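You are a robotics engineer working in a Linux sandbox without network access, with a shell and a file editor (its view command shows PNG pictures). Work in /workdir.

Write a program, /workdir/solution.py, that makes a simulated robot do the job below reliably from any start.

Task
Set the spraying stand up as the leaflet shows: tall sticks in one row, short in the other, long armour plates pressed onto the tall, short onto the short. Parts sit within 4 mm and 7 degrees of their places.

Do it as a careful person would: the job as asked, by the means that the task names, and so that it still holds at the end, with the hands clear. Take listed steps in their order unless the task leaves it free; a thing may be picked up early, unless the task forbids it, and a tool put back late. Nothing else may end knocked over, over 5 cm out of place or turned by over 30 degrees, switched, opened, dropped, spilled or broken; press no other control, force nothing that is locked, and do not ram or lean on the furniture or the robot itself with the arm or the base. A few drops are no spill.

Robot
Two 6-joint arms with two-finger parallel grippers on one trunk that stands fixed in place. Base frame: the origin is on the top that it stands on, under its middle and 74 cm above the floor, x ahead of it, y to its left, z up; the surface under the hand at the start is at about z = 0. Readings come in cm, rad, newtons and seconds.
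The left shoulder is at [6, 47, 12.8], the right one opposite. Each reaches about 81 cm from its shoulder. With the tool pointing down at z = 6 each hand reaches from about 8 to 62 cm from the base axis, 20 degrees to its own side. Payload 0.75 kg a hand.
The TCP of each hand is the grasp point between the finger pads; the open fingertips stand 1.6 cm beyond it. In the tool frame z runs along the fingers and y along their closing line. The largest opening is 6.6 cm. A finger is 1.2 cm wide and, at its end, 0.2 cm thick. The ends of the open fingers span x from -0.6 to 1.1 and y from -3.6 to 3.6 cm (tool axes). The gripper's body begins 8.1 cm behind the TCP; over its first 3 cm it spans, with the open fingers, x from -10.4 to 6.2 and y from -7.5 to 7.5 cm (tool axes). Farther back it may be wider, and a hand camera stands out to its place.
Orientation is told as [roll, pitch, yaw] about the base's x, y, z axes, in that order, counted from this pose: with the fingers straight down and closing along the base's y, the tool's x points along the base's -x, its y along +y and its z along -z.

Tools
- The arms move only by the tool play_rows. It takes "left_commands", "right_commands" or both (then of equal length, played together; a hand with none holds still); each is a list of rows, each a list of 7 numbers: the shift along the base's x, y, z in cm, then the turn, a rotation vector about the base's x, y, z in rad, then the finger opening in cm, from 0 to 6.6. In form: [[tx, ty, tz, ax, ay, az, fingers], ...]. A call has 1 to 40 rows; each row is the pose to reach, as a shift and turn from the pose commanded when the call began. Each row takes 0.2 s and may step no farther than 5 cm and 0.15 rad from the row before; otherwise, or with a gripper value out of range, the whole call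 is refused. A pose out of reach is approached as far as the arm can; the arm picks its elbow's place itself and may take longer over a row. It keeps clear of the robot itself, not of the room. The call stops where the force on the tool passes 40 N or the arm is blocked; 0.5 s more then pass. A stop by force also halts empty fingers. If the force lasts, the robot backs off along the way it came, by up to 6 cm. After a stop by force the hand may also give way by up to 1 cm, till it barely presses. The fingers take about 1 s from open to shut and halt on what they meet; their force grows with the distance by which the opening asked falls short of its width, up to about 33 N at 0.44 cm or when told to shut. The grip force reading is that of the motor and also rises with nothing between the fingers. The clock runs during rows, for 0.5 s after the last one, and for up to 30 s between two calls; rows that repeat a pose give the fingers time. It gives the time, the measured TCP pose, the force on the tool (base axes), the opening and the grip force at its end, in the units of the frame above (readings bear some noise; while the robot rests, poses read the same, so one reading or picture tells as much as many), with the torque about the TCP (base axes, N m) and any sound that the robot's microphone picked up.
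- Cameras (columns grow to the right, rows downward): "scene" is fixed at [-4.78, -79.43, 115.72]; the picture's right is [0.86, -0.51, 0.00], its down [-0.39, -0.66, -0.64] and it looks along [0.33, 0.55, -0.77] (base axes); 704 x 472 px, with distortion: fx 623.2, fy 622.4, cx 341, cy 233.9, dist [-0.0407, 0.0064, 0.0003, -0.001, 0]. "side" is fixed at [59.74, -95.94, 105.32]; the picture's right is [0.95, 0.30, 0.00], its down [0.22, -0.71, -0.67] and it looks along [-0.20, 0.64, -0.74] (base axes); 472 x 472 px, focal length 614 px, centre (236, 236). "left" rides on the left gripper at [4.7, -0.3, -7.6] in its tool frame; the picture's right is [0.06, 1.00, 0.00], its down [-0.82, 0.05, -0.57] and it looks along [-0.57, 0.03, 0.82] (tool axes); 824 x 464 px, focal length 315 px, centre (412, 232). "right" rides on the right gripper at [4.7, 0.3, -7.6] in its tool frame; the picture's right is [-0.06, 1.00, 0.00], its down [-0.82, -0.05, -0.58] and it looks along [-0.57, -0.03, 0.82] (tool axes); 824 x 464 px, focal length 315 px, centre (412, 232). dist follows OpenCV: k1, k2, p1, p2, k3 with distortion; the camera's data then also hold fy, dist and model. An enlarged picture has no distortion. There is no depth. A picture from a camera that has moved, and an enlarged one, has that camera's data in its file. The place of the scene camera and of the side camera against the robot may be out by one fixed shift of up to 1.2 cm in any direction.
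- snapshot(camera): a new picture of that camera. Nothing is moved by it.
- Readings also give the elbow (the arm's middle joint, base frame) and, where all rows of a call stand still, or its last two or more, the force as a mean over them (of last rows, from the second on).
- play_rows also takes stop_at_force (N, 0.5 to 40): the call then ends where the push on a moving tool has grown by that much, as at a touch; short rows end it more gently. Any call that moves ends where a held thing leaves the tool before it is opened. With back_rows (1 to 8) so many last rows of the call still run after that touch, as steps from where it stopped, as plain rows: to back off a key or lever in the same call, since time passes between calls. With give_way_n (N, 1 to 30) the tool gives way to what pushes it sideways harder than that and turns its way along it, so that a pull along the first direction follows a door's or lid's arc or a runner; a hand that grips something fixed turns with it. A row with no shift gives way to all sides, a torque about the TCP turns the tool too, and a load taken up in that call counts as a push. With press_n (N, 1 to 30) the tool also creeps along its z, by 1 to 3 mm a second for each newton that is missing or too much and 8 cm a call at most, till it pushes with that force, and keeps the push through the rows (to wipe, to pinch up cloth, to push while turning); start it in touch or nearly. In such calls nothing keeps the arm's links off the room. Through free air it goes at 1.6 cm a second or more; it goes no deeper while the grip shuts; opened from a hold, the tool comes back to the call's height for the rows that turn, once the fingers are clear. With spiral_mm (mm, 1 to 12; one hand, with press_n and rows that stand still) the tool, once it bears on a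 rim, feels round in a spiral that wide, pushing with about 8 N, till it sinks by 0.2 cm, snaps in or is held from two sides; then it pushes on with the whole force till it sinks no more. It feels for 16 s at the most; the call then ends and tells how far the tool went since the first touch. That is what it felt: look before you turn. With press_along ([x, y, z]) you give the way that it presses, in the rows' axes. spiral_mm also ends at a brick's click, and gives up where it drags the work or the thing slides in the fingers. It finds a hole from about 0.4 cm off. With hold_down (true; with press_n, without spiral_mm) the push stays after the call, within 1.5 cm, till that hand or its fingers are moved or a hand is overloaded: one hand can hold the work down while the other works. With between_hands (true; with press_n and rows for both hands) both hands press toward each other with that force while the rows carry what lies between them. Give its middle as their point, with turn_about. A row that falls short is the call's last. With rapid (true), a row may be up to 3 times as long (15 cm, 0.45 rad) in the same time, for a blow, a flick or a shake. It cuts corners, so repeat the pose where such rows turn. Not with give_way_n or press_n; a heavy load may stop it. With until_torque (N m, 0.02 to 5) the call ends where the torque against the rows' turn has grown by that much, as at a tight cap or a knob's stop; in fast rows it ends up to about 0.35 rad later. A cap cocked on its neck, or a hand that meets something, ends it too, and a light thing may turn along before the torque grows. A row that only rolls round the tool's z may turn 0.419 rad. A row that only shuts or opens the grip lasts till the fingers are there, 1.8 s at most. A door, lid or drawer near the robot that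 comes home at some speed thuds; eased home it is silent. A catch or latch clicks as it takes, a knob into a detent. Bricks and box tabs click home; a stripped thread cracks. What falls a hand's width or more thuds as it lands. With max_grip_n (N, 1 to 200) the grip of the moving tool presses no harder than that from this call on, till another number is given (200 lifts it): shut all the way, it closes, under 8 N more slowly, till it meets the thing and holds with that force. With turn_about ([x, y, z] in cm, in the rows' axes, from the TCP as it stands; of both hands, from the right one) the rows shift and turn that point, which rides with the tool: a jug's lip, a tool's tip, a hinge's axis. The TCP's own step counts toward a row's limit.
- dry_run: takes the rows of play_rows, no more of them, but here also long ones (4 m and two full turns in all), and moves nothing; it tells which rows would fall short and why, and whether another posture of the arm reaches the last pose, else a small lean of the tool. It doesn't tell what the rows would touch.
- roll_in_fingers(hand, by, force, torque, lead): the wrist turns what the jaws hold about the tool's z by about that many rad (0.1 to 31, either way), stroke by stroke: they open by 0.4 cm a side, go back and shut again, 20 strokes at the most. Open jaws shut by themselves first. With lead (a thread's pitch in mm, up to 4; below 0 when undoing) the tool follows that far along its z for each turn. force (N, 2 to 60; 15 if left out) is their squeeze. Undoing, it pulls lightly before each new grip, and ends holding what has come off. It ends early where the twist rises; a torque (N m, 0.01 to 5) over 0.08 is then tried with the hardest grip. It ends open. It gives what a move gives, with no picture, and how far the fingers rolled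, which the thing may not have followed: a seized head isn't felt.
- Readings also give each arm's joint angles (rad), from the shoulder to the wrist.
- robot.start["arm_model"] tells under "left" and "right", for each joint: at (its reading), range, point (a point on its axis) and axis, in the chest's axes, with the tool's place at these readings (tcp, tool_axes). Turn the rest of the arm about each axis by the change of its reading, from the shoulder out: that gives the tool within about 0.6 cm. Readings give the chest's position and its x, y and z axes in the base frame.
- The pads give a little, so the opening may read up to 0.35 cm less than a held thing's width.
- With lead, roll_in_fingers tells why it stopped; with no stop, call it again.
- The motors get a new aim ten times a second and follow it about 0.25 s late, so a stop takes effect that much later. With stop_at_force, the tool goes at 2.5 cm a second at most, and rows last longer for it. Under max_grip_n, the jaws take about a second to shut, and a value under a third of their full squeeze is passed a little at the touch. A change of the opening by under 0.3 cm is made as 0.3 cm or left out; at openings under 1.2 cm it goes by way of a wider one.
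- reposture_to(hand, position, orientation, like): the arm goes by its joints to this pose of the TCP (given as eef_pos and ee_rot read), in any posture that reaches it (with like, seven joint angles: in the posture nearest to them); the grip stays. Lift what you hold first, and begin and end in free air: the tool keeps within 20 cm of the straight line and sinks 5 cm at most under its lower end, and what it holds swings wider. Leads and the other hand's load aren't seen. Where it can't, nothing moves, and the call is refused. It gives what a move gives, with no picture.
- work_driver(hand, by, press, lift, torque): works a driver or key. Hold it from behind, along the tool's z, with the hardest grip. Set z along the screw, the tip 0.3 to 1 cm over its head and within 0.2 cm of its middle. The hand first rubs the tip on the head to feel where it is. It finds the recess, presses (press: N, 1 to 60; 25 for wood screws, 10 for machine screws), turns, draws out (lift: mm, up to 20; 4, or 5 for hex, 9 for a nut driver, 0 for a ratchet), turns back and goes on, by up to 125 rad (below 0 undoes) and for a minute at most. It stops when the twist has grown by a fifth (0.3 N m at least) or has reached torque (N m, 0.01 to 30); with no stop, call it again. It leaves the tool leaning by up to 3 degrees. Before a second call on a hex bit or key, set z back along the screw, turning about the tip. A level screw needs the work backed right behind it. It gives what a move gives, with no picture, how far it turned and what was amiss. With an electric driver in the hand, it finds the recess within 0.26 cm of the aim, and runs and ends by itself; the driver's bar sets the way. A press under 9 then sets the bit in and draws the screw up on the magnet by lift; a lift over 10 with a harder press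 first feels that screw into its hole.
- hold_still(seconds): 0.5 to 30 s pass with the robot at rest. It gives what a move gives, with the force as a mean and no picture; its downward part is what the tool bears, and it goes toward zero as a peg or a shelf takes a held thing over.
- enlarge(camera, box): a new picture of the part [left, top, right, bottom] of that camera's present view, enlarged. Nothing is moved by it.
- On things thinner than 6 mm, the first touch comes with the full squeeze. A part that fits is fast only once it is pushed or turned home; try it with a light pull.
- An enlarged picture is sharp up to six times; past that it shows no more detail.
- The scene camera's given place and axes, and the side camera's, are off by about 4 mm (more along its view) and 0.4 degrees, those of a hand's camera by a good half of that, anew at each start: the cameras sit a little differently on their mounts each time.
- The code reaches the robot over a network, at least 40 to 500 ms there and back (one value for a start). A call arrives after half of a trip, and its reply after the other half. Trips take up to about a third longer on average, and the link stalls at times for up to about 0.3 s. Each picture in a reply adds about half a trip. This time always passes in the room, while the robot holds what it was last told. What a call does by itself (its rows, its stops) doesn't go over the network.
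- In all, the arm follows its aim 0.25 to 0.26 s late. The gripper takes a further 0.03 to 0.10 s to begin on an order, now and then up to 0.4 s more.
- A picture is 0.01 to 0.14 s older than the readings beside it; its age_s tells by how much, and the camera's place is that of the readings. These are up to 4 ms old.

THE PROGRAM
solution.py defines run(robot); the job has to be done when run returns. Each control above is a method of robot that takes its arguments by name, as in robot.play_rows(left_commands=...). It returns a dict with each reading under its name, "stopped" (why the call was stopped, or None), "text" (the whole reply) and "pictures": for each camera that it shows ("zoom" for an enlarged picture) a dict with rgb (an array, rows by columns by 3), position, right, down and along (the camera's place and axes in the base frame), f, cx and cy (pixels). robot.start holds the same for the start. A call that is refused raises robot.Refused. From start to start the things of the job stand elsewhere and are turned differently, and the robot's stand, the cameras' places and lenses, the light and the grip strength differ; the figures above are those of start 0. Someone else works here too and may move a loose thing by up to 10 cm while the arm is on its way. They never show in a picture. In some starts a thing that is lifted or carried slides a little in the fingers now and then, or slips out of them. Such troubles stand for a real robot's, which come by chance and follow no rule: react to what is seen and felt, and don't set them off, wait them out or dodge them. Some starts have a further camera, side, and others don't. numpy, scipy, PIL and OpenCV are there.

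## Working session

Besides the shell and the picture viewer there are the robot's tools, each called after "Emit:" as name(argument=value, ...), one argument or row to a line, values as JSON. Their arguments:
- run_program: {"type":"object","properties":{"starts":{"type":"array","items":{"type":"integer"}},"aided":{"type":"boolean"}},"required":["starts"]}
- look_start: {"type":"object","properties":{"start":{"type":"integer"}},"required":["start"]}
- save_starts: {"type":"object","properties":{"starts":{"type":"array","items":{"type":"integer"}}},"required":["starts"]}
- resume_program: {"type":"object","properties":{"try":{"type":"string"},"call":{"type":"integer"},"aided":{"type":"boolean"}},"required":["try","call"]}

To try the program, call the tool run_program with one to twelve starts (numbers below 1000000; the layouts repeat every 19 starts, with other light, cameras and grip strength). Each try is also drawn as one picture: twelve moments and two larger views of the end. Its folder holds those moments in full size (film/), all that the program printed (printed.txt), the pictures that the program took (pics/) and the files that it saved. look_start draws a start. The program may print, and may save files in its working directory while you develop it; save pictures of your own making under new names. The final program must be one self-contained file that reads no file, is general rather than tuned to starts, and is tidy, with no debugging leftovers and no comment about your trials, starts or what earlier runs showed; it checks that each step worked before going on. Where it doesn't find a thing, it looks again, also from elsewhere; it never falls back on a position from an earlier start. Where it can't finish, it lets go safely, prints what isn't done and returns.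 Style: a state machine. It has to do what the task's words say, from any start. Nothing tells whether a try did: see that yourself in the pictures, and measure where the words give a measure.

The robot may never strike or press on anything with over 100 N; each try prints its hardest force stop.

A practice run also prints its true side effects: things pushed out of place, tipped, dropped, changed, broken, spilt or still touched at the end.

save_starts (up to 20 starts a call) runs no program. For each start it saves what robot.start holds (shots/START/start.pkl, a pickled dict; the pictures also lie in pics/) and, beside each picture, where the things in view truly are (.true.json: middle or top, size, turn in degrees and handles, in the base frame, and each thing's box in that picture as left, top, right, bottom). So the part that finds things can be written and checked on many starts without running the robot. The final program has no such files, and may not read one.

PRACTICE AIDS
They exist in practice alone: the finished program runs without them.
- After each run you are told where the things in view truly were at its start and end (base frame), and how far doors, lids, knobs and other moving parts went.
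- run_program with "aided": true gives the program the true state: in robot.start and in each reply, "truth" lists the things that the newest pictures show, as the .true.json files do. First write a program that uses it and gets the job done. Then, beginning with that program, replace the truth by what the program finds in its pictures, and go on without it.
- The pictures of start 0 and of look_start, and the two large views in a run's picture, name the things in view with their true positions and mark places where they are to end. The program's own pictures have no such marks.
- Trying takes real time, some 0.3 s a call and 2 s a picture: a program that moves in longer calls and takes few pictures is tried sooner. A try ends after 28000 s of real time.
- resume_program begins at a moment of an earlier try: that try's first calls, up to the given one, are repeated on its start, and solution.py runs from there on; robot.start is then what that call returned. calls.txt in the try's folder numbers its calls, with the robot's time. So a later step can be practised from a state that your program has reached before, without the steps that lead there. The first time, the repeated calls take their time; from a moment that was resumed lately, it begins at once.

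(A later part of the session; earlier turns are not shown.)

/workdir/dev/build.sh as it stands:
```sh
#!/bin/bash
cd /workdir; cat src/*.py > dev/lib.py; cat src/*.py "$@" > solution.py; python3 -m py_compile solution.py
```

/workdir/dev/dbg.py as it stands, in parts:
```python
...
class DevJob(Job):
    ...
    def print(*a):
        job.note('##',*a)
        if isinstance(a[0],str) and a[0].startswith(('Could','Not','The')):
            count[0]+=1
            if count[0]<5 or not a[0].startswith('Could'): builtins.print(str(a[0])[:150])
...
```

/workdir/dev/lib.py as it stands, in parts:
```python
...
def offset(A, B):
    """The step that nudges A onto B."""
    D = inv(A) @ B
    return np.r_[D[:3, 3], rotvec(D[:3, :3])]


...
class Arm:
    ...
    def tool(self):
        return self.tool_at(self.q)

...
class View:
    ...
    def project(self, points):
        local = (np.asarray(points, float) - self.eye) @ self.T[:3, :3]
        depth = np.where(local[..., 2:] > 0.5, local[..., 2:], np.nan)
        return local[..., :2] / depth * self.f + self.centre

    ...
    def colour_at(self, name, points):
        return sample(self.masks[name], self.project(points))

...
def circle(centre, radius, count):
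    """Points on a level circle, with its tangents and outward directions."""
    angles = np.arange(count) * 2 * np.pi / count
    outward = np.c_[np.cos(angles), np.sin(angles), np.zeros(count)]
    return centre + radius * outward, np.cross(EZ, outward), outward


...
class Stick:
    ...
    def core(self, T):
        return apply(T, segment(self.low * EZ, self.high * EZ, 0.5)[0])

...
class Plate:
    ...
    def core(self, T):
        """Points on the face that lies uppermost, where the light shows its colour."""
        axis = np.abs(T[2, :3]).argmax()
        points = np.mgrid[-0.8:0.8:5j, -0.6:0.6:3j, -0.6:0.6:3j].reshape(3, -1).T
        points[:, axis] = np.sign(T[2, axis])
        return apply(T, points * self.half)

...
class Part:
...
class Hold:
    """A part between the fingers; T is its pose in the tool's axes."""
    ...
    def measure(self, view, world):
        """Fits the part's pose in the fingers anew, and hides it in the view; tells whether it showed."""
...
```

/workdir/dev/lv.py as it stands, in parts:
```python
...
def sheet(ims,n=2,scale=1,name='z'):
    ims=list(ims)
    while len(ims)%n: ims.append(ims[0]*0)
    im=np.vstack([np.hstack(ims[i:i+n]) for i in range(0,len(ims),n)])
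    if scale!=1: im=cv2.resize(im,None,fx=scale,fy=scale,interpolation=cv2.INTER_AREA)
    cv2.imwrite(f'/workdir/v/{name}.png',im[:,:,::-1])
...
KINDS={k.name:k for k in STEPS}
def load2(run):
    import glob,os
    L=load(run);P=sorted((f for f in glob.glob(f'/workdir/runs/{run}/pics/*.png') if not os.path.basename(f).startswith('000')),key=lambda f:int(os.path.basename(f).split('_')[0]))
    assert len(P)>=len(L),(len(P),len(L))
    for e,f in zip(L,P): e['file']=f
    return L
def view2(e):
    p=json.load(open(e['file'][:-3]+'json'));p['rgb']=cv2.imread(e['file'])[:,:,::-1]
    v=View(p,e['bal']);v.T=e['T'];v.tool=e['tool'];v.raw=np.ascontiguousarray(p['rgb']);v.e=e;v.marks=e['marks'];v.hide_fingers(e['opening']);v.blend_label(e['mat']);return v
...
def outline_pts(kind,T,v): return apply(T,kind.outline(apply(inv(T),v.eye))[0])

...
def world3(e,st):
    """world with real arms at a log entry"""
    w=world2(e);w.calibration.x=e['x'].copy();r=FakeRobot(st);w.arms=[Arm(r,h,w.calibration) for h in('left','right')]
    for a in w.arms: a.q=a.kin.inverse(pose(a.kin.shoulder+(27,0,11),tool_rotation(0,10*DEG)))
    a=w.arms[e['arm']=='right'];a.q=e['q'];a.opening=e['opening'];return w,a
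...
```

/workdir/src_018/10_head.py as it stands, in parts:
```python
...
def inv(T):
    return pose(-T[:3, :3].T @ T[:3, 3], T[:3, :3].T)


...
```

```bash
cd /workdir; grep -n "" runs/019_start48/trace.txt | tail -45 | cut -c1-220; echo; grep -n "" runs/019_start37/trace.txt | tail -30 | cut -c1-220
```

```text
152:CARRY>RECOVER call 458-459 look 133 t None cpu 0.2  hold [0.32 0.   1.45] found 0.38 seen 1.00 miss [0.02 3.35]
153:RECOVER>CARRY call 459-459 look 133 t None cpu 0.0  hold [0.32 0.   1.45] found 0.38 seen 1.00 miss [0.02 3.35]
154:## Could not bring the part over its place: the short stick does not show in the fingers
155:CARRY>RECOVER call 459-460 look 134 t None cpu 0.2  hold [0.32 0.   1.45] found 0.38 seen 1.00 miss [0.03 3.37]
156:RECOVER>CARRY call 460-460 look 134 t None cpu 0.0  hold [0.32 0.   1.45] found 0.38 seen 1.00 miss [0.03 3.37]
157:## Could not bring the part over its place: the short stick does not show in the fingers
158:CARRY>RECOVER call 460-461 look 135 t None cpu 0.2  hold [0.32 0.   1.45] found 0.40 seen 1.00 miss [0.04 3.38]
159:RECOVER>CARRY call 461-461 look 135 t None cpu 0.0  hold [0.32 0.   1.45] found 0.40 seen 1.00 miss [0.04 3.38]
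160:## Could not bring the part over its place: the short stick does not show in the fingers
161:CARRY>RECOVER call 461-462 look 136 t None cpu 0.2  hold [0.32 0.   1.45] found 0.35 seen 1.00 miss [0.05 3.39]
162:RECOVER>CARRY call 462-462 look 136 t None cpu 0.0  hold [0.32 0.   1.45] found 0.35 seen 1.00 miss [0.05 3.39]
163:## Could not bring the part over its place: the short stick does not show in the fingers
164:CARRY>RECOVER call 462-463 look 137 t None cpu 0.2  hold [0.32 0.   1.45] found 0.42 seen 1.00 miss [0.06 3.4 ]
165:RECOVER>CARRY call 463-463 look 137 t None cpu 0.0  hold [0.32 0.   1.45] found 0.42 seen 1.00 miss [0.06 3.4 ]
166:## Could not bring the part over its place: the short stick does not show in the fingers
167:CARRY>RECOVER call 463-464 look 138 t None cpu 0.2  hold [0.32 0.   1.45] found 0.38 seen 1.00 miss [0.07 3.41]
168:RECOVER>CARRY call 464-464 look 138 t None cpu 0.0  hold [0.32 0.   1.45] found 0.38 seen 1.00 miss [0.07 3.41]
169:## Could not bring the part over its place: the short stick does not show in the fingers
170:CARRY>RECOVER call 464-465 look 139 t None cpu 0.2  hold [0.32 0.   1.45] found 0.35 seen 1.00 miss [0.07 3.43]
171:RECOVER>CARRY call 465-465 look 139 t None cpu 0.0  hold [0.32 0.   1.45] found 0.35 seen 1.00 miss [0.07 3.43]
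172:## Could not bring the part over its place: the short stick does not show in the fingers
173:CARRY>RECOVER call 465-466 look 140 t None cpu 0.2  hold [0.32 0.   1.45] found 0.42 seen 1.00 miss [0.08 3.43]
174:RECOVER>CARRY call 466-466 look 140 t None cpu 0.0  hold [0.32 0.   1.45] found 0.42 seen 1.00 miss [0.08 3.43]
175:CARRY>LAY_ASIDE call 466-466 look 140 t None cpu 0.0  hold [0.32 0.   1.45] found 0.42 seen 1.00 miss [0.08 3.43]
176:LAY_ASIDE>CHOOSE call 466-475 look 142 t None cpu 0.8 
177:CHOOSE>APPROACH call 475-475 look 142 t None cpu 0.5 left short stick [24.93  5.33  1.4 ] up[-1.  0. -0.] w1.2 -> 6 cost 5.9 z[ 0.54  0.31 -0.79]
178:APPROACH>GRIP call 475-480 look 143 t None cpu 0.5 
179:GRIP>CARRY call 480-486 look 144 t 967.7 cpu 0.1 
180:CARRY>ALIGN call 486-489 look 145 t 976.3 cpu 0.2  hold [0.05 0.   1.19] found 0.80 seen 1.00 miss [0.11 3.4 ]
181:ALIGN>INSERT call 489-495 look 148 t None cpu 1.3  hold [ 0.06 -0.02  1.22] found 0.62 seen 1.00 miss [0.08 2.05]
182:INSERT>RELEASE call 495-501 look 149 t 994.0 cpu 0.2  hold [ 0.08 -0.01  1.21] found 0.85 seen 1.00 miss [0.16 0.03]
183:RELEASE>CHECK call 501-503 look 149 t 998.2 cpu 0.0 
184:CHECK>CHOOSE call 503-504 look 150 t None cpu 1.6 [ 0.07 -0.23 -0.05 -0.14 -0.16  0.06]False
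185:## Could not decide which part goes where next: no short stick is in sight and in reach
186:CHOOSE>RECOVER call 504-504 look 150 t None cpu 0.7 
187:RECOVER>CHOOSE call 504-506 look 151 t None cpu 1.5 
188:CHOOSE>SEARCH call 506-506 look 151 t None cpu 0.0 
189:SEARCH>CHOOSE call 506-508 look 152 t None cpu 2.4 [0, 0, 0, 0]
190:## Could not decide which part goes where next: no short stick is in sight and in reach
191:CHOOSE>RECOVER call 508-508 look 152 t None cpu 0.7 
192:RECOVER>CHOOSE call 508-510 look 153 t None cpu 2.2 
193:## Could not decide which part goes where next: no short stick is in sight and in reach
194:CHOOSE>RECOVER call 510-510 look 153 t None cpu 0.7 
195:## Not done: short stick 4, short plate 1, short plate 2, short plate 3, short plate 4
196:FINISH>FINISH call 510-511 look 153 t 1022.0 cpu 0.0 

328:ALIGN>SET_DOWN call 1012-1013 look 249 t None cpu 0.5  hold [0.17 0.   1.16] found 0.95 seen 1.00 miss [0.29 3.75]
329:SET_DOWN>RELEASE call 1013-1015 look 249 t 1705.7 cpu 0.0  hold [0.17 0.   1.16] found 0.95 seen 1.00 miss [0.1 0. ]
330:RELEASE>CHECK call 1015-1017 look 249 t 1709.7 cpu 0.0 
331:CHECK>CHOOSE call 1017-1018 look 250 t None cpu 0.5 
332:CHOOSE>APPROACH call 1018-1018 look 250 t None cpu 0.5 right short plate [30.42 -4.5   1.44] up[0. 0. 1.] w1.8 -> 4 cost 3.5 z[ 0.  0. -1.]
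333:APPROACH>GRIP call 1018-1020 look 251 t None cpu 0.4 
334:GRIP>CARRY call 1020-1025 look 252 t 1723.5 cpu 0.4 
335:CARRY>ALIGN call 1025-1027 look 253 t 1728.4 cpu 0.1  hold [ 0.1  -0.    1.15] found 0.95 seen 1.00 miss [0.26 3.62]
336:ALIGN>PRESS call 1027-1035 look 256 t None cpu 0.9  hold [0.1 0.  1.1] found 0.98 seen 1.00 miss [0.09 1.31]
337:## Could not press a plate onto its stick: the short plate does not go onto its pin
338:PRESS>RECOVER call 1035-1047 look 257 t None cpu 0.2  hold [0.11 0.   1.1 ] found 1.00 seen 0.98 miss [0.04 0.67]
339:RECOVER>CARRY call 1047-1052 look 257 t 1762.0 cpu 0.0  hold [0.11 0.   1.1 ] found 1.00 seen 0.98 miss [0.25 3.27]
340:CARRY>ALIGN call 1052-1054 look 258 t 1763.9 cpu 0.1  hold [0.09 0.   1.12] found 0.96 seen 1.00 miss [0.06 3.28]
341:ALIGN>PRESS call 1054-1064 look 261 t None cpu 0.9  hold [0.1 0.  1.1] found 1.00 seen 1.00 miss [0.05 0.85]
342:## Could not press a plate onto its stick: the short plate does not go onto its pin
343:PRESS>RECOVER call 1064-1074 look 262 t None cpu 0.2  hold [0.1 0.  1.1] found 0.98 seen 1.00 miss [0.05 0.63]
344:RECOVER>CARRY call 1074-1080 look 262 t 1799.5 cpu 0.0  hold [0.1 0.  1.1] found 0.98 seen 1.00 miss [0.19 3.09]
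345:CARRY>ALIGN call 1080-1082 look 263 t 1801.5 cpu 0.1  hold [0.1  0.01 1.1 ] found 0.97 seen 1.00 miss [0.08 3.22]
346:ALIGN>PRESS call 1082-1088 look 265 t None cpu 1.2  hold [0.1 0.  1.1] found 0.98 seen 1.00 miss [0.12 1.41]
347:## Could not press a plate onto its stick: the short plate does not go onto its pin
348:PRESS>RECOVER call 1088-1100 look 266 t None cpu 0.2  hold [0.1 0.  1.1] found 1.00 seen 0.98 miss [0.18 0.63]
349:RECOVER>CARRY call 1100-1104 look 266 t 1833.3 cpu 0.0  hold [0.1 0.  1.1] found 1.00 seen 0.98 miss [0.17 3.15]
350:CARRY>ALIGN call 1104-1106 look 267 t 1835.3 cpu 0.1  hold [0.1  0.01 1.1 ] found 1.00 seen 1.00 miss [0.18 3.31]
351:ALIGN>PRESS call 1106-1114 look 270 t None cpu 0.6  hold [0.1 0.  1.1] found 1.00 seen 1.00 miss [0.04 0.91]
352:## Could not press a plate onto its stick: the short plate does not go onto its pin
353:PRESS>RECOVER call 1114-1125 look 271 t None cpu 0.2  hold [0.1 0.  1.1] found 1.00 seen 0.98 miss [0.31 0.63]
354:## Could not get rid of a part that is held badly: the right arm was stopped: stopped in row 1 (right hand): the force on the tool passed its limit at 40 N (the readings are from after the stop); the commanded pose i
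355:LAY_ASIDE>RECOVER call 1125-1133 look 272 t 1872.6 cpu 0.4  hold [0.1 0.  1.1] found 1.00 seen 0.98 miss [ 8.45 -6.83]
356:## Not done: short plate 1, short plate 2, short plate 3, short plate 4
357:FINISH>FINISH call 1133-1134 look 272 t 1877.3 cpu 0.0  hold [0.1 0.  1.1] found 1.00 seen 0.98 miss [39.47 15.07]
```

```bash
cd /workdir; cat src/30_view.py; cat dev/g3.py
```

```text
# ---------------------------------------------------------------- pictures

# Log colour ratios (red / green, blue / green), counted from the plates' grey.
CHROMA = {"mat": (-0.375, 0.40), "wood": (0.195, -0.28), "grey": (0.0, 0.0),
          "red": (0.96, -0.19), "yellow": (0.33, -1.10)}


def log_colours(rgb):
    logs = np.log(cv2.GaussianBlur(rgb.astype(np.float32), (0, 0), 0.8) + 4)
    return np.dstack([logs[..., 0] - logs[..., 1], logs[..., 2] - logs[..., 1], logs[..., 1]])


def white_balance(rgb):
    """A camera's colour cast and exposure, from the blue of the mat."""
    logs = log_colours(rgb)
    blue = (logs[..., 1] - logs[..., 0] > 0.35) & (logs[..., 2] > np.log(45))
    if blue.mean() < 0.01:
        return None
    return (np.median(logs[blue], 0) - [*CHROMA["mat"], 0]).astype(np.float32)


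def sample(image, pixels):
    """Bilinear values of an image at an array of pixel positions; bytes count from 0 to 1."""
    flat = np.nan_to_num(pixels.reshape(-1, 2), nan=-9.0).clip(-9, 9999).astype(np.float32)
    padded = np.pad(flat, ((0, -len(flat) % 512 + 512), (0, 0))).reshape(-1, 512, 2)
    values = cv2.remap(image, padded, None, cv2.INTER_LINEAR) / np.float32(255 if image.dtype == np.uint8 else 1)
    return values.reshape((-1,) + image.shape[2:])[:len(flat)].reshape(pixels.shape[:-1] + image.shape[2:])


def grown(mask, pixels):
    kernel = np.ones((2 * abs(pixels) + 1,) * 2, np.uint8)
    return cv2.dilate(mask, kernel) if pixels > 0 else cv2.erode(mask, kernel)


class View:
    """One picture, with its camera's pose T and its pixels sorted by colour."""

    def __init__(self, picture, balance):
        self.T = camera_pose(picture)
        self.f, self.centre = picture["f"], np.array([picture["cx"], picture["cy"]]) - PIXEL_CENTRE
        rgb = np.ascontiguousarray(picture["rgb"])
        if "dist" in picture:
            given = np.array([[self.f, 0, self.centre[0]], [0, picture["fy"], self.centre[1]], [0, 0, 1]])
            plain = np.array([[self.f, 0, self.centre[0]], [0, self.f, self.centre[1]], [0, 0, 1]])
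            rgb = cv2.undistort(rgb, given, np.array(picture["dist"], float), None, plain)
        self.rgb = (cv2.GaussianBlur(rgb.astype(np.float32), (0, 0), 0.6) * 256).astype(np.uint16)
        logs = log_colours(rgb) - balance
        a, b, light = cv2.split(logs)
        lit, shade, red = ramp(light, -1.5, -1.1), ramp(light, -0.8, -1.3), self.rgb[..., 0] / np.float32(256)
        unclipped = a + ramp(red, 225, 245) * np.maximum(-0.8 * b - a, 0)
        grey = (ramp(b - unclipped, -0.33, -0.21) * ramp(b - a, 0.42, 0.26) * ramp(np.abs(unclipped + b), 0.3, 0.2)
                * ramp(light, -0.75, -0.45))
        masks = {
            "mat": ramp(b - a, 0.38, 0.55) * lit,
            "wood": ramp(np.hypot(unclipped - 0.22, b + 0.32), 0.24, 0.16) * lit,
            "grey": grey,
            "white": grey * ramp(light, -0.1, 0.2),
            "cream": np.max([ramp(a - b, 0.04, 0.09), ramp(red, 249, 254), ramp(light, 0.82, 0.88)], 0),
            "dark": ramp(light, -0.6, -0.8),
            "red": ramp(a + 0.1 * shade, 0.45, 0.65) * ramp(a + b, 0.15, 0.35),
            "yellow": ramp(-b, 0.52, 0.66) * ramp(-b - a, 0.2, 0.34),
            "free": np.pad(np.ones(np.array(a.shape) - 4), 2),
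        }
        self.masks = {name: (mask * 255).astype(np.uint8) for name, mask in masks.items()}
        self.tool = None

    @property
    def eye(self):
        return self.T[:3, 3]

    def blank(self):
        return np.zeros_like(self.masks["free"])

    def silhouette(self, points, image=None):
        """Paints the convex hull of these points, as far as they lie before the camera."""
        image = self.blank() if image is None else image
        pixels = self.project(points)
        pixels = pixels[np.isfinite(pixels).all(1)]
        if len(pixels) > 2:
            cv2.fillConvexPoly(image, cv2.convexHull(pixels.round().astype(np.int32)), 255)
        return image

    def hide_fingers(self, opening):
        """Masks out the fingers and, in the lower corners, their carriage."""
        cover = self.blank()
        for side in (-1, 1):
            self.silhouette(apply(self.tool, finger_corners(opening, side)), cover)
        near = grown(cover, 10) * (self.masks["dark"] > 127)
        height, width = cover.shape
        near[int(0.65 * height):, :width // 5] = near[int(0.65 * height):, -width // 5:] = 255
        self.masks["free"] = np.pad(~grown(grown(cover, -5) | near, 1)[2:-2, 2:-2], 2)

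    def blend_label(self, mat):
        """Counts the mat's cream label, with its letters, as mat; a plate that lies on it stays grey."""
        corners = apply(mat, LABEL)
        paper = grown(self.silhouette(corners), 1) & self.masks["free"] & self.masks["cream"] > 127
        size = int(min(0.22 * self.scale_at(corners.mean(0)), 8)) + 1
        paper = grown(grown(paper.astype(np.uint8), size + 1), -size) > 0
        self.masks["grey"][paper], self.masks["mat"][paper] = 0, 255

    def cropped(self, centre, radius):
        """The part of the view that shows this ball, or None."""
        depth = (centre - self.eye) @ self.T[:3, 2]
        if depth < 2:
            return None
        pixel, size = self.project(centre), np.array(self.rgb.shape[1::-1])
        reach = radius * self.f * np.linalg.norm(centre - self.eye) / depth ** 2 + 12
        low, high = (np.clip(pixel + sign * reach, 0, size).astype(int) for sign in (-1, 1))
        if np.any(high - low < 12):
            return None
        crop, window = copy.copy(self), np.s_[low[1]:high[1], low[0]:high[0]]
        crop.centre, crop.rgb = self.centre - low, self.rgb[window].copy()
        crop.masks = {name: mask[window].copy() for name, mask in self.masks.items()}
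        return crop

    def pixel_grid(self, step):
        height, width = self.rgb.shape[:2]
        return np.stack(np.meshgrid(np.arange(0, width, step), np.arange(0, height, step)), -1)

    def scale_at(self, point):
        """Pixels for each cm."""
        return self.f / max((point - self.eye) @ self.T[:3, 2], 1.0)

    def project(self, points):
        local = (np.asarray(points, float) - self.eye) @ self.T[:3, :3]
        depth = np.where(local[..., 2:] > 0.5, local[..., 2:], np.nan)
        return local[..., :2] / depth * self.f + self.centre

    def rays(self, pixels):
        xy = (np.asarray(pixels, float) - self.centre) / self.f
        return np.concatenate([xy, np.ones(xy.shape[:-1] + (1,))], -1) @ self.T[:3, :3].T

    def on_level(self, pixels, z):
        rays = self.rays(pixels)
        return self.eye + rays * (z - self.eye[2]) / np.minimum(rays[..., 2:], -1e-3)

    def colour_at(self, name, points):
        return sample(self.masks[name], self.project(points))

    def shows(self, points):
        return self.colour_at("free", points) > 0.99

    def _normals(self, points, outward, tangents):
        """Pixels of edge points, the edges' normals there, and how these pixels follow a shift."""
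        pixels = self.project(points)
        along = unit(self.project(points + 0.01 * tangents) - pixels)
        normals = along[:, ::-1] * [1, -1]
        if outward is not None:
            normals *= np.sign(np.sum((self.project(points + 0.01 * outward) - pixels) * normals, 1))[:, None]
        return pixels, along, normals

    def gradient(self, points, normals):
        """Pixels moved along the normals for each cm that the points are shifted."""
        local = (points - self.eye) @ self.T[:3, :3]
        rows = np.c_[normals, -np.sum(normals * local[:, :2], 1) / local[:, 2]]
        return (rows * self.f / local[:, 2:]) @ self.T[:3, :3].T

    def contrast(self, points, tangents, reach):
        """How plainly, from 0 to 1, the picture has an edge within reach of each point."""
        pixels, _, normals = self._normals(points, None, tangents)
        line = pixels[:, None] + np.arange(-reach - 1.5, reach + 1.6, 0.5)[:, None] * normals[:, None]
        logs = np.log(sample(self.rgb, line) / 256 + 12)
        return ramp(np.linalg.norm(logs[:, 6:] - logs[:, :-6], axis=2).max(1), 0.1, 0.35)

    def trace(self, points, tangents, outward, colour, reach, stray=0.0):
        """Seeks near each point an edge of this colour or, with outward None, a bright line on it.

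        An edge of any other colour counts by the share stray.
        Returns which points found one, their normals and the pixels where they found it.
        """
        pixels, along, normals = self._normals(points, outward, tangents)
        steps = np.arange(-reach - 3, reach + 3.01, 0.5)
        line = pixels[:, None] + steps[:, None] * normals[:, None]
        free = sample(self.masks["free"], line)
        mask = sample(self.masks[colour], line)
        profile = sum(sample(self.rgb, line + s * along[:, None]) for s in (-1.5, 0, 1.5)) / (3 * 256)
        inner, outer = np.roll(mask, 5, 1), np.roll(mask, -5, 1)
        if outward is None:
            logs = np.log(profile[..., 0] + profile[..., 1] + 10)
            strength = (gaussian_filter1d(logs, 1.5, 1) - gaussian_filter1d(logs, 5.0, 1)) / 0.012
            gate = inner * outer
        else:
            strength = np.linalg.norm(gaussian_filter1d(profile, 1.5, 1, order=1), axis=2) / 2.0
            gate = np.maximum(np.maximum(inner, np.roll(mask, 3, 1)) * (1 - 0.7 * outer), stray)
            strength = strength ** 0.5
        peaks = (strength >= np.roll(strength, 1, 1)) & (strength > np.roll(strength, -1, 1))
        score = strength * gate * peaks * np.roll(free, 4, 1) * np.roll(free, -4, 1)
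        score = np.nan_to_num(score * (np.abs(steps) <= reach) * (1 - 0.35 * (steps / reach) ** 2))
        best = np.clip(score.argmax(1), 1, len(steps) - 2)
        index = np.arange(len(points))
        before, top, after = (strength[index, best + k] for k in (-1, 0, 1))
        fine = np.clip((after - before) / np.maximum(2 * (2 * top - before - after), 1e-6), -0.5, 0.5)
        found = score[index, best] > 0.8
        return found, normals[found], (pixels + (steps[best] + 0.5 * fine)[:, None] * normals)[found]


def steepness(eye, points):
    """From 0 to 1, how well these points are seen from above."""
    return ramp(unit(eye - points)[..., 2], 0.25, 0.75)


def robust_weights(residuals, scale):
    return 1 / (1 + (residuals / scale) ** 2) ** 2


def segment(a, b, step):
    """Evenly spread points on a line, and its direction at each."""
    a, b = np.asarray(a, float), np.asarray(b, float)
    count = max(1, round(np.linalg.norm(b - a) / step))
    points = a + ((np.arange(count) + 0.5) / count)[:, None] * (b - a)
    return points, np.tile(unit(b - a), (count, 1))


def circle(centre, radius, count):
    """Points on a level circle, with its tangents and outward directions."""
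    angles = np.arange(count) * 2 * np.pi / count
    outward = np.c_[np.cos(angles), np.sin(angles), np.zeros(count)]
    return centre + radius * outward, np.cross(EZ, outward), outward


def stacked(pieces):
    return [np.concatenate(column) for column in zip(*pieces)]


from lv import *
C=pickle.load(open(f'/workdir/runs/{sys.argv[1]}/calls.pkl','rb'));lo,hi=int(sys.argv[2]),int(sys.argv[3]);pat=sys.argv[4];last=set()
for i in range(lo,hi):
    f,k,r=C[i];h='left' if 'left_commands' in k else 'right'
    s=set((t['name'][0]+t['name'].split()[-1][0],*t['centre'],t['tilt'])+((t['yaw'],) if 'plate' in t['name'] else ()) for t in r['truth'] or [] if any(p in t['name'] for p in pat.split(',')))
    print(i,f[:4],h[0],r.get('t'),r.get(h+'_eef_pos',''),r.get(h+'_force',''),r.get(h+'_opening',''),r.get('heard',''),r['stopped'] or '',sorted(s-last) if i>lo else '');last=s
```

```bash
cd /workdir/dev; ./build.sh; cat > n1.py <<'E'
from lv import *
run=sys.argv[1];L=load2(run);st=int(run.split('start')[1]);ims=[]
for i in map(int,sys.argv[2:]):
    e=L[i];v=view2(e);im=v.raw.copy()
    if e['hold']:
        k=KINDS[e['hold'][0]];T=e['tool']@e['hold'][1]
        for p in v.project(outline_pts(k,T,v)):
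            if np.isfinite(p).all(): cv2.circle(im,tuple(p.round().astype(int)),1,(255,0,255),-1)
    if e['target']:
        k=KINDS[e['target'][0]];T=e['target'][1]
        for p in v.project(outline_pts(k,T,v)):
            if np.isfinite(p).all(): cv2.circle(im,tuple(p.round().astype(int)),1,(0,255,0),-1)
    cv2.putText(im,f"{i} {e['state']}",(215,20),0,0.6,(255,255,255),2)
    ims.append(im[:,200:624])
sheet(ims,3)
E
python3 n1.py 019_start48 128 129 130 131 132 133; sed -n 140,152p ../runs/019_start48/trace.txt | cut -c1-200
```

```text
APPROACH>GRIP call 438-440 look 126 t None cpu 0.3 
## Could not close the fingers on the part: the short stick is not where it was
GRIP>RECOVER call 440-442 look 127 t None cpu 0.1 
RECOVER>CHOOSE call 442-445 look 128 t None cpu 0.2 
CHOOSE>APPROACH call 445-445 look 128 t None cpu 0.6 right short stick [  9.44 -24.98   0.65] up[-1. -0. -0.] w1.2 -> 6 cost 7.5 z[ 0.54 -0.46 -0.71]
APPROACH>GRIP call 445-448 look 129 t None cpu 0.2 
GRIP>CARRY call 448-453 look 130 t 901.4 cpu 0.2 
CARRY>ALIGN call 453-456 look 131 t 912.9 cpu 0.5  hold [0.32 0.   1.45] found 0.65 seen 1.00 miss [0.17 2.34]
## Could not line the part up just above its place: the short stick does not show in the fingers
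ALIGN>RECOVER call 456-457 look 132 t None cpu 0.2  hold [0.32 0.   1.45] found 0.38 seen 1.00 miss [0.16 2.35]
RECOVER>CARRY call 457-458 look 132 t 915.7 cpu 0.0  hold [0.32 0.   1.45] found 0.38 seen 1.00 miss [0.06 3.29]
## Could not bring the part over its place: the short stick does not show in the fingers
CARRY>RECOVER call 458-459 look 133 t None cpu 0.2  hold [0.32 0.   1.45] found 0.38 seen 1.00 miss [0.02 3.35]
```

View /workdir/v/z.png

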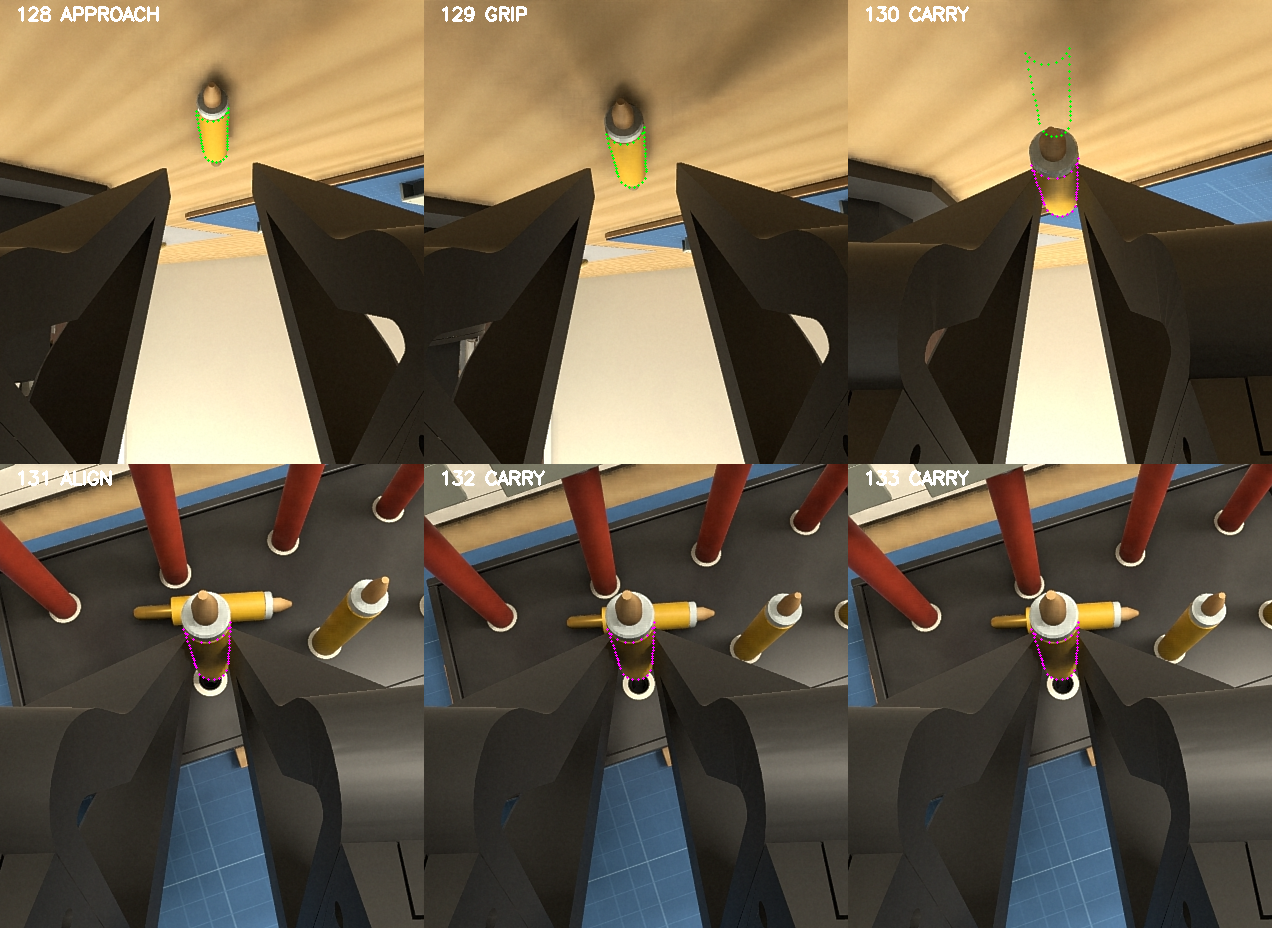

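```bash
cd /workdir/dev; cat > n2.py <<'E'
from lv import *
run=sys.argv[1];L=load2(run);st=int(run.split('start')[1]);ims=[]
for i in map(int,sys.argv[2:]):
    e=L[i];v=view2(e);w,a=world3(e,st)
    k=KINDS[e['hold'][0]];h=Hold(a,Part(k,a.tool@e['hold'][1]),e['hold'][2])
    T0=h.T.copy();y=v.colour_at('yellow',k.core(v.tool@h.T))
    ok=h.measure(v,w);print(i,ok,h.fit.found,h.fit.seen,offset(T0,inv(v.tool)@h.fit.T)*[1,1,1,57,57,57],y)
    ims+= [cv2.resize(v.raw[100:250,340:490],None,fx=3,fy=3),cv2.resize(np.dstack([v.masks['yellow'],v.masks['grey'],v.masks['dark']])[100:250,340:490],None,fx=3,fy=3)]
sheet(ims,4)
E
python3 n2.py 019_start48 130 131 132 133 134 135
```

```text
130 True 0.65 1.0 [-0.03  0.   -0.06 -0.3  -0.    0.  ] [0.92 0.39 0.02 0.   0.   0.   0.   0.  ]
131 False 0.375 1.0 [ 0.02  0.    0.   -0.42  0.49 -0.  ] [0.   0.   0.25 0.58 0.93 0.   0.   0.  ]
132 False 0.4 1.0 [ 0.01  0.   -0.02 -0.33  0.39 -0.  ] [0.   0.   0.19 0.53 0.97 0.   0.   0.  ]
133 False 0.4 1.0 [ 0.01  0.   -0.02 -0.34  0.4  -0.  ] [0.   0.   0.12 0.6  0.99 0.   0.   0.  ]
134 False 0.4 1.0 [ 0.01  0.01 -0.02 -0.32  0.43 -0.  ] [0.   0.   0.2  0.67 1.   0.   0.   0.  ]
135 False 0.4 1.0 [ 0.01  0.   -0.01 -0.3   0.41 -0.  ] [0.   0.   0.3  0.81 0.99 0.   0.   0.  ]
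```

View /workdir/v/z.png

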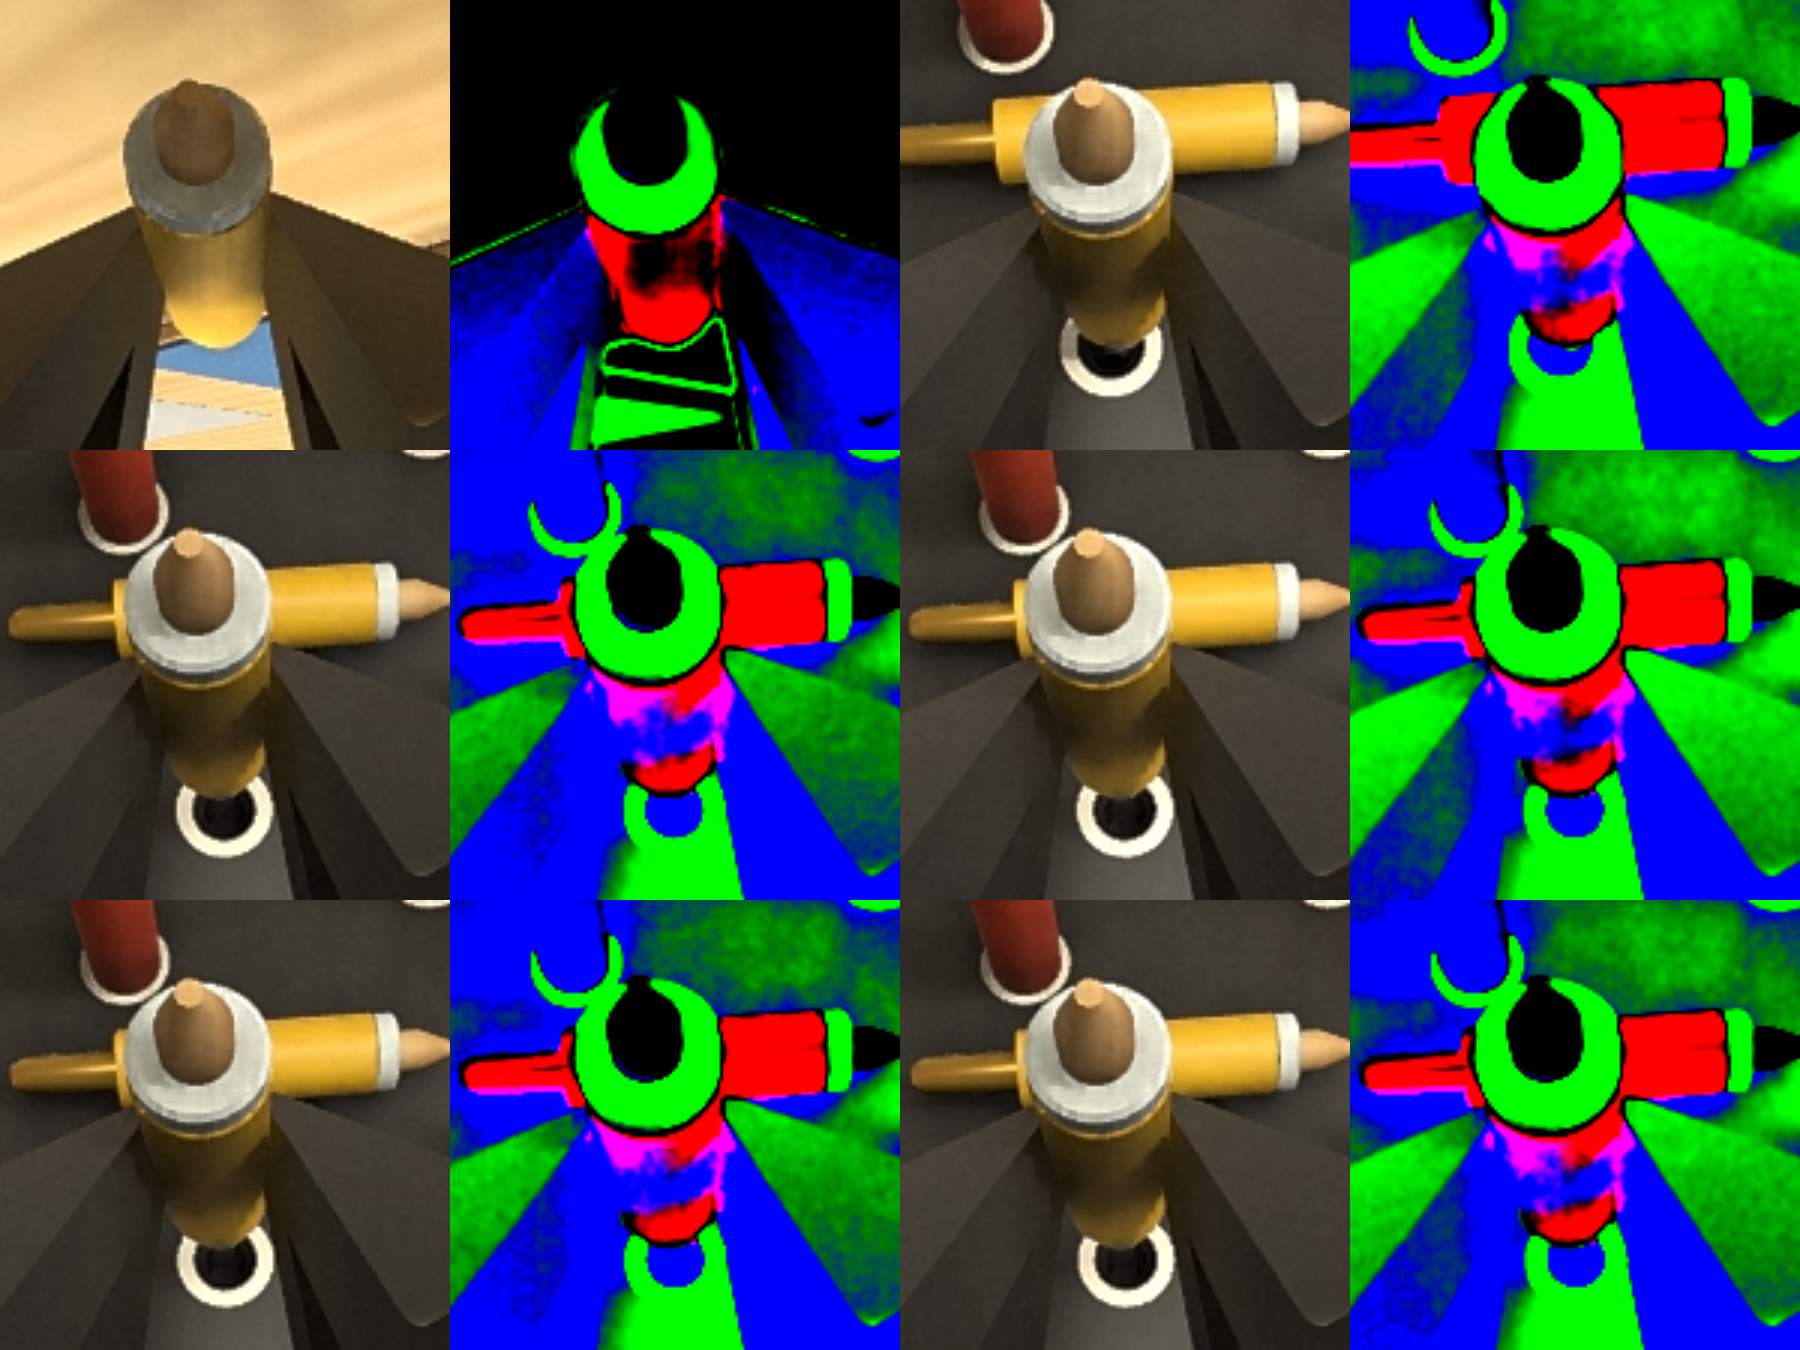

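```bash
cd /workdir/dev; cat ed.py; grep -n -B6 -A4 "40 N" ../runs/019_start37/trace.txt | cut -c1-260 | head -60
```

```text
def sub(p,*pairs):
    p='/workdir/'+p;s=open(p).read()
    for a,b in zip(pairs[::2],pairs[1::2]):
        assert s.count(a)==1,(p,a,s.count(a))
        s=s.replace(a,b)
    open(p,'w').write(s)
def between(p,a,b,new):
    p='/workdir/'+p;s=open(p).read();i=s.index(a);j=s.index(b,i+1);open(p,'w').write(s[:i]+new+s[j:])
348-PRESS>RECOVER call 1088-1100 look 266 t None cpu 0.2  hold [0.1 0.  1.1] found 1.00 seen 0.98 miss [0.18 0.63]
349-RECOVER>CARRY call 1100-1104 look 266 t 1833.3 cpu 0.0  hold [0.1 0.  1.1] found 1.00 seen 0.98 miss [0.17 3.15]
350-CARRY>ALIGN call 1104-1106 look 267 t 1835.3 cpu 0.1  hold [0.1  0.01 1.1 ] found 1.00 seen 1.00 miss [0.18 3.31]
351-ALIGN>PRESS call 1106-1114 look 270 t None cpu 0.6  hold [0.1 0.  1.1] found 1.00 seen 1.00 miss [0.04 0.91]
352-## Could not press a plate onto its stick: the short plate does not go onto its pin
353-PRESS>RECOVER call 1114-1125 look 271 t None cpu 0.2  hold [0.1 0.  1.1] found 1.00 seen 0.98 miss [0.31 0.63]
354:## Could not get rid of a part that is held badly: the right arm was stopped: stopped in row 1 (right hand): the force on the tool passed its limit at 40 N (the readings are from after the stop); the commanded pose is now the measured one
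355-LAY_ASIDE>RECOVER call 1125-1133 look 272 t 1872.6 cpu 0.4  hold [0.1 0.  1.1] found 1.00 seen 0.98 miss [ 8.45 -6.83]
356-## Not done: short plate 1, short plate 2, short plate 3, short plate 4
357-FINISH>FINISH call 1133-1134 look 272 t 1877.3 cpu 0.0  hold [0.1 0.  1.1] found 1.00 seen 0.98 miss [39.47 15.07]
```

```bash
cd /workdir/dev; python3 g3.py 019_start37 1122 1134 short | cut -c1-330; python3 n1.py 019_start37 264 268 269 270 271 ; grep -n "##" ../runs/019_start37/trace.txt | cut -c1-200 | head -30
```

```text
1122 play r 1857.1 [38.52, -7.48, 9.76] [-2.0, -1.2, 28.4] 1.71   
1123 play r 1858.7 [38.45, -7.53, 9.8] [-3.4, -4.9, 1.2] 1.71   [('sp', 38.6, -8.4, 8.8, 1, 90.0), ('ss', 38.7, -8.3, 5.8, 178)]
1124 snap r None      []
1125 play r 1862.4 [29.94, -4.3, 5.69] [-0.7, 0.1, 2.2] 1.74   [('sp', 19.6, -27.7, 1.2, 20, 146.0), ('sp', 30.2, -5.3, 4.7, 4, 61.0), ('ss', 29.1, -4.0, 1.4, 90), ('ss', 38.7, -2.7, 5.0, 0), ('ss', 38.8, 2.7, 5.0, 0), ('ss', 38.9, 8.2, 5.0, 0)]
1126 snap r None      []
1127 play r 1865.8 [30.34, -3.88, 3.57] [-0.5, 0.2, 14.2] 1.73   [('sp', 30.6, -4.8, 2.6, 3, 61.0), ('ss', 29.2, -3.7, 1.4, 90)]
1128 play r 1867.2 [30.4, -3.58, 3.56] [3.8, 6.9, 18.5] 1.7   [('sp', 30.7, -4.5, 2.5, 4, 60.0), ('ss', 29.2, -3.6, 1.3, 90)]
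1129 play r 1868.6 [30.36, -4.19, 3.49] [1.8, 2.8, 20.0] 1.7   [('sp', 30.6, -5.1, 2.5, 3, 60.0), ('ss', 29.2, -3.9, 1.3, 90)]
1130 play r 1870.0 [30.33, -4.24, 3.48] [2.1, 1.9, 19.3] 1.7   [('sp', 30.6, -5.2, 2.5, 3, 60.0), ('ss', 29.2, -4.0, 1.3, 90)]
1131 play r 1871.4 [30.3, -4.29, 3.48] [1.6, 1.1, 19.3] 1.7   [('ss', 29.1, -4.0, 1.3, 90)]
1132 play r 1872.6 [30.5, -5.09, 2.34] [0.8, 0.7, 2.6] 3.18  stopped in row 1 (right hand): the force on the tool passed its limit at 40 N (the readings are from after the stop); the commanded pose is now the measured one [('sp', 31.7, -5.7, 1.7, 90, 64.0), ('ss', 29.1, -3.9, 1.4, 90)]
1133 play r 1877.3 [33.46, -47.43, 24.29] [6.4, 0.1, 2.6] 3.18   [('sp', 19.6, -27.7, 1.2, 19, 146.0), ('sp', 33.8, -6.4, 1.5, 180, 82.0), ('ss', 29.1, -4.0, 1.4, 90), ('ss', 38.8, -2.7, 5.0, 0), ('ss', 38.8, 8.1, 5.0, 0)]
35:## DROP
36:## Could not bring the part over its place: the tall stick does not show in the fingers
65:## Could not close the fingers on the part: the long plate is not where it was
87:## DROP
88:## Could not bring the part over its place: the long plate does not show in the fingers
134:## DROP
135:## Could not bring the part over its place: the short stick does not show in the fingers
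223:## Could not press a plate onto its stick: the short plate does not go onto its pin
228:## Could not press a plate onto its stick: the short plate does not go onto its pin
233:## Could not press a plate onto its stick: the short plate does not go onto its pin
238:## Could not press a plate onto its stick: the short plate does not go onto its pin
243:## Could not press a plate onto its stick: the short plate does not go onto its pin
248:## Could not press a plate onto its stick: the short plate does not go onto its pin
261:## Could not press a plate onto its stick: the short plate does not go onto its pin
266:## Could not press a plate onto its stick: the short plate does not go onto its pin
271:## Could not press a plate onto its stick: the short plate does not go onto its pin
276:## Could not press a plate onto its stick: the short plate does not go onto its pin
281:## Could not press a plate onto its stick: the short plate does not go onto its pin
286:## Could not press a plate onto its stick: the short plate does not go onto its pin
299:## Could not press a plate onto its stick: the short plate does not go onto its pin
304:## Could not press a plate onto its stick: the short plate does not go onto its pin
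309:## Could not press a plate onto its stick: the short plate does not go onto its pin
314:## Could not press a plate onto its stick: the short plate does not go onto its pin
319:## Could not press a plate onto its stick: the short plate does not go onto its pin
324:## Could not press a plate onto its stick: the short plate does not go onto its pin
337:## Could not press a plate onto its stick: the short plate does not go onto its pin
342:## Could not press a plate onto its stick: the short plate does not go onto its pin
347:## Could not press a plate onto its stick: the short plate does not go onto its pin
352:## Could not press a plate onto its stick: the short plate does not go onto its pin
354:## Could not get rid of a part that is held badly: the right arm was stopped: stopped in row 1 (right hand): the force on the tool passed its limit at 40 N (the readings are from after the stop); 
```

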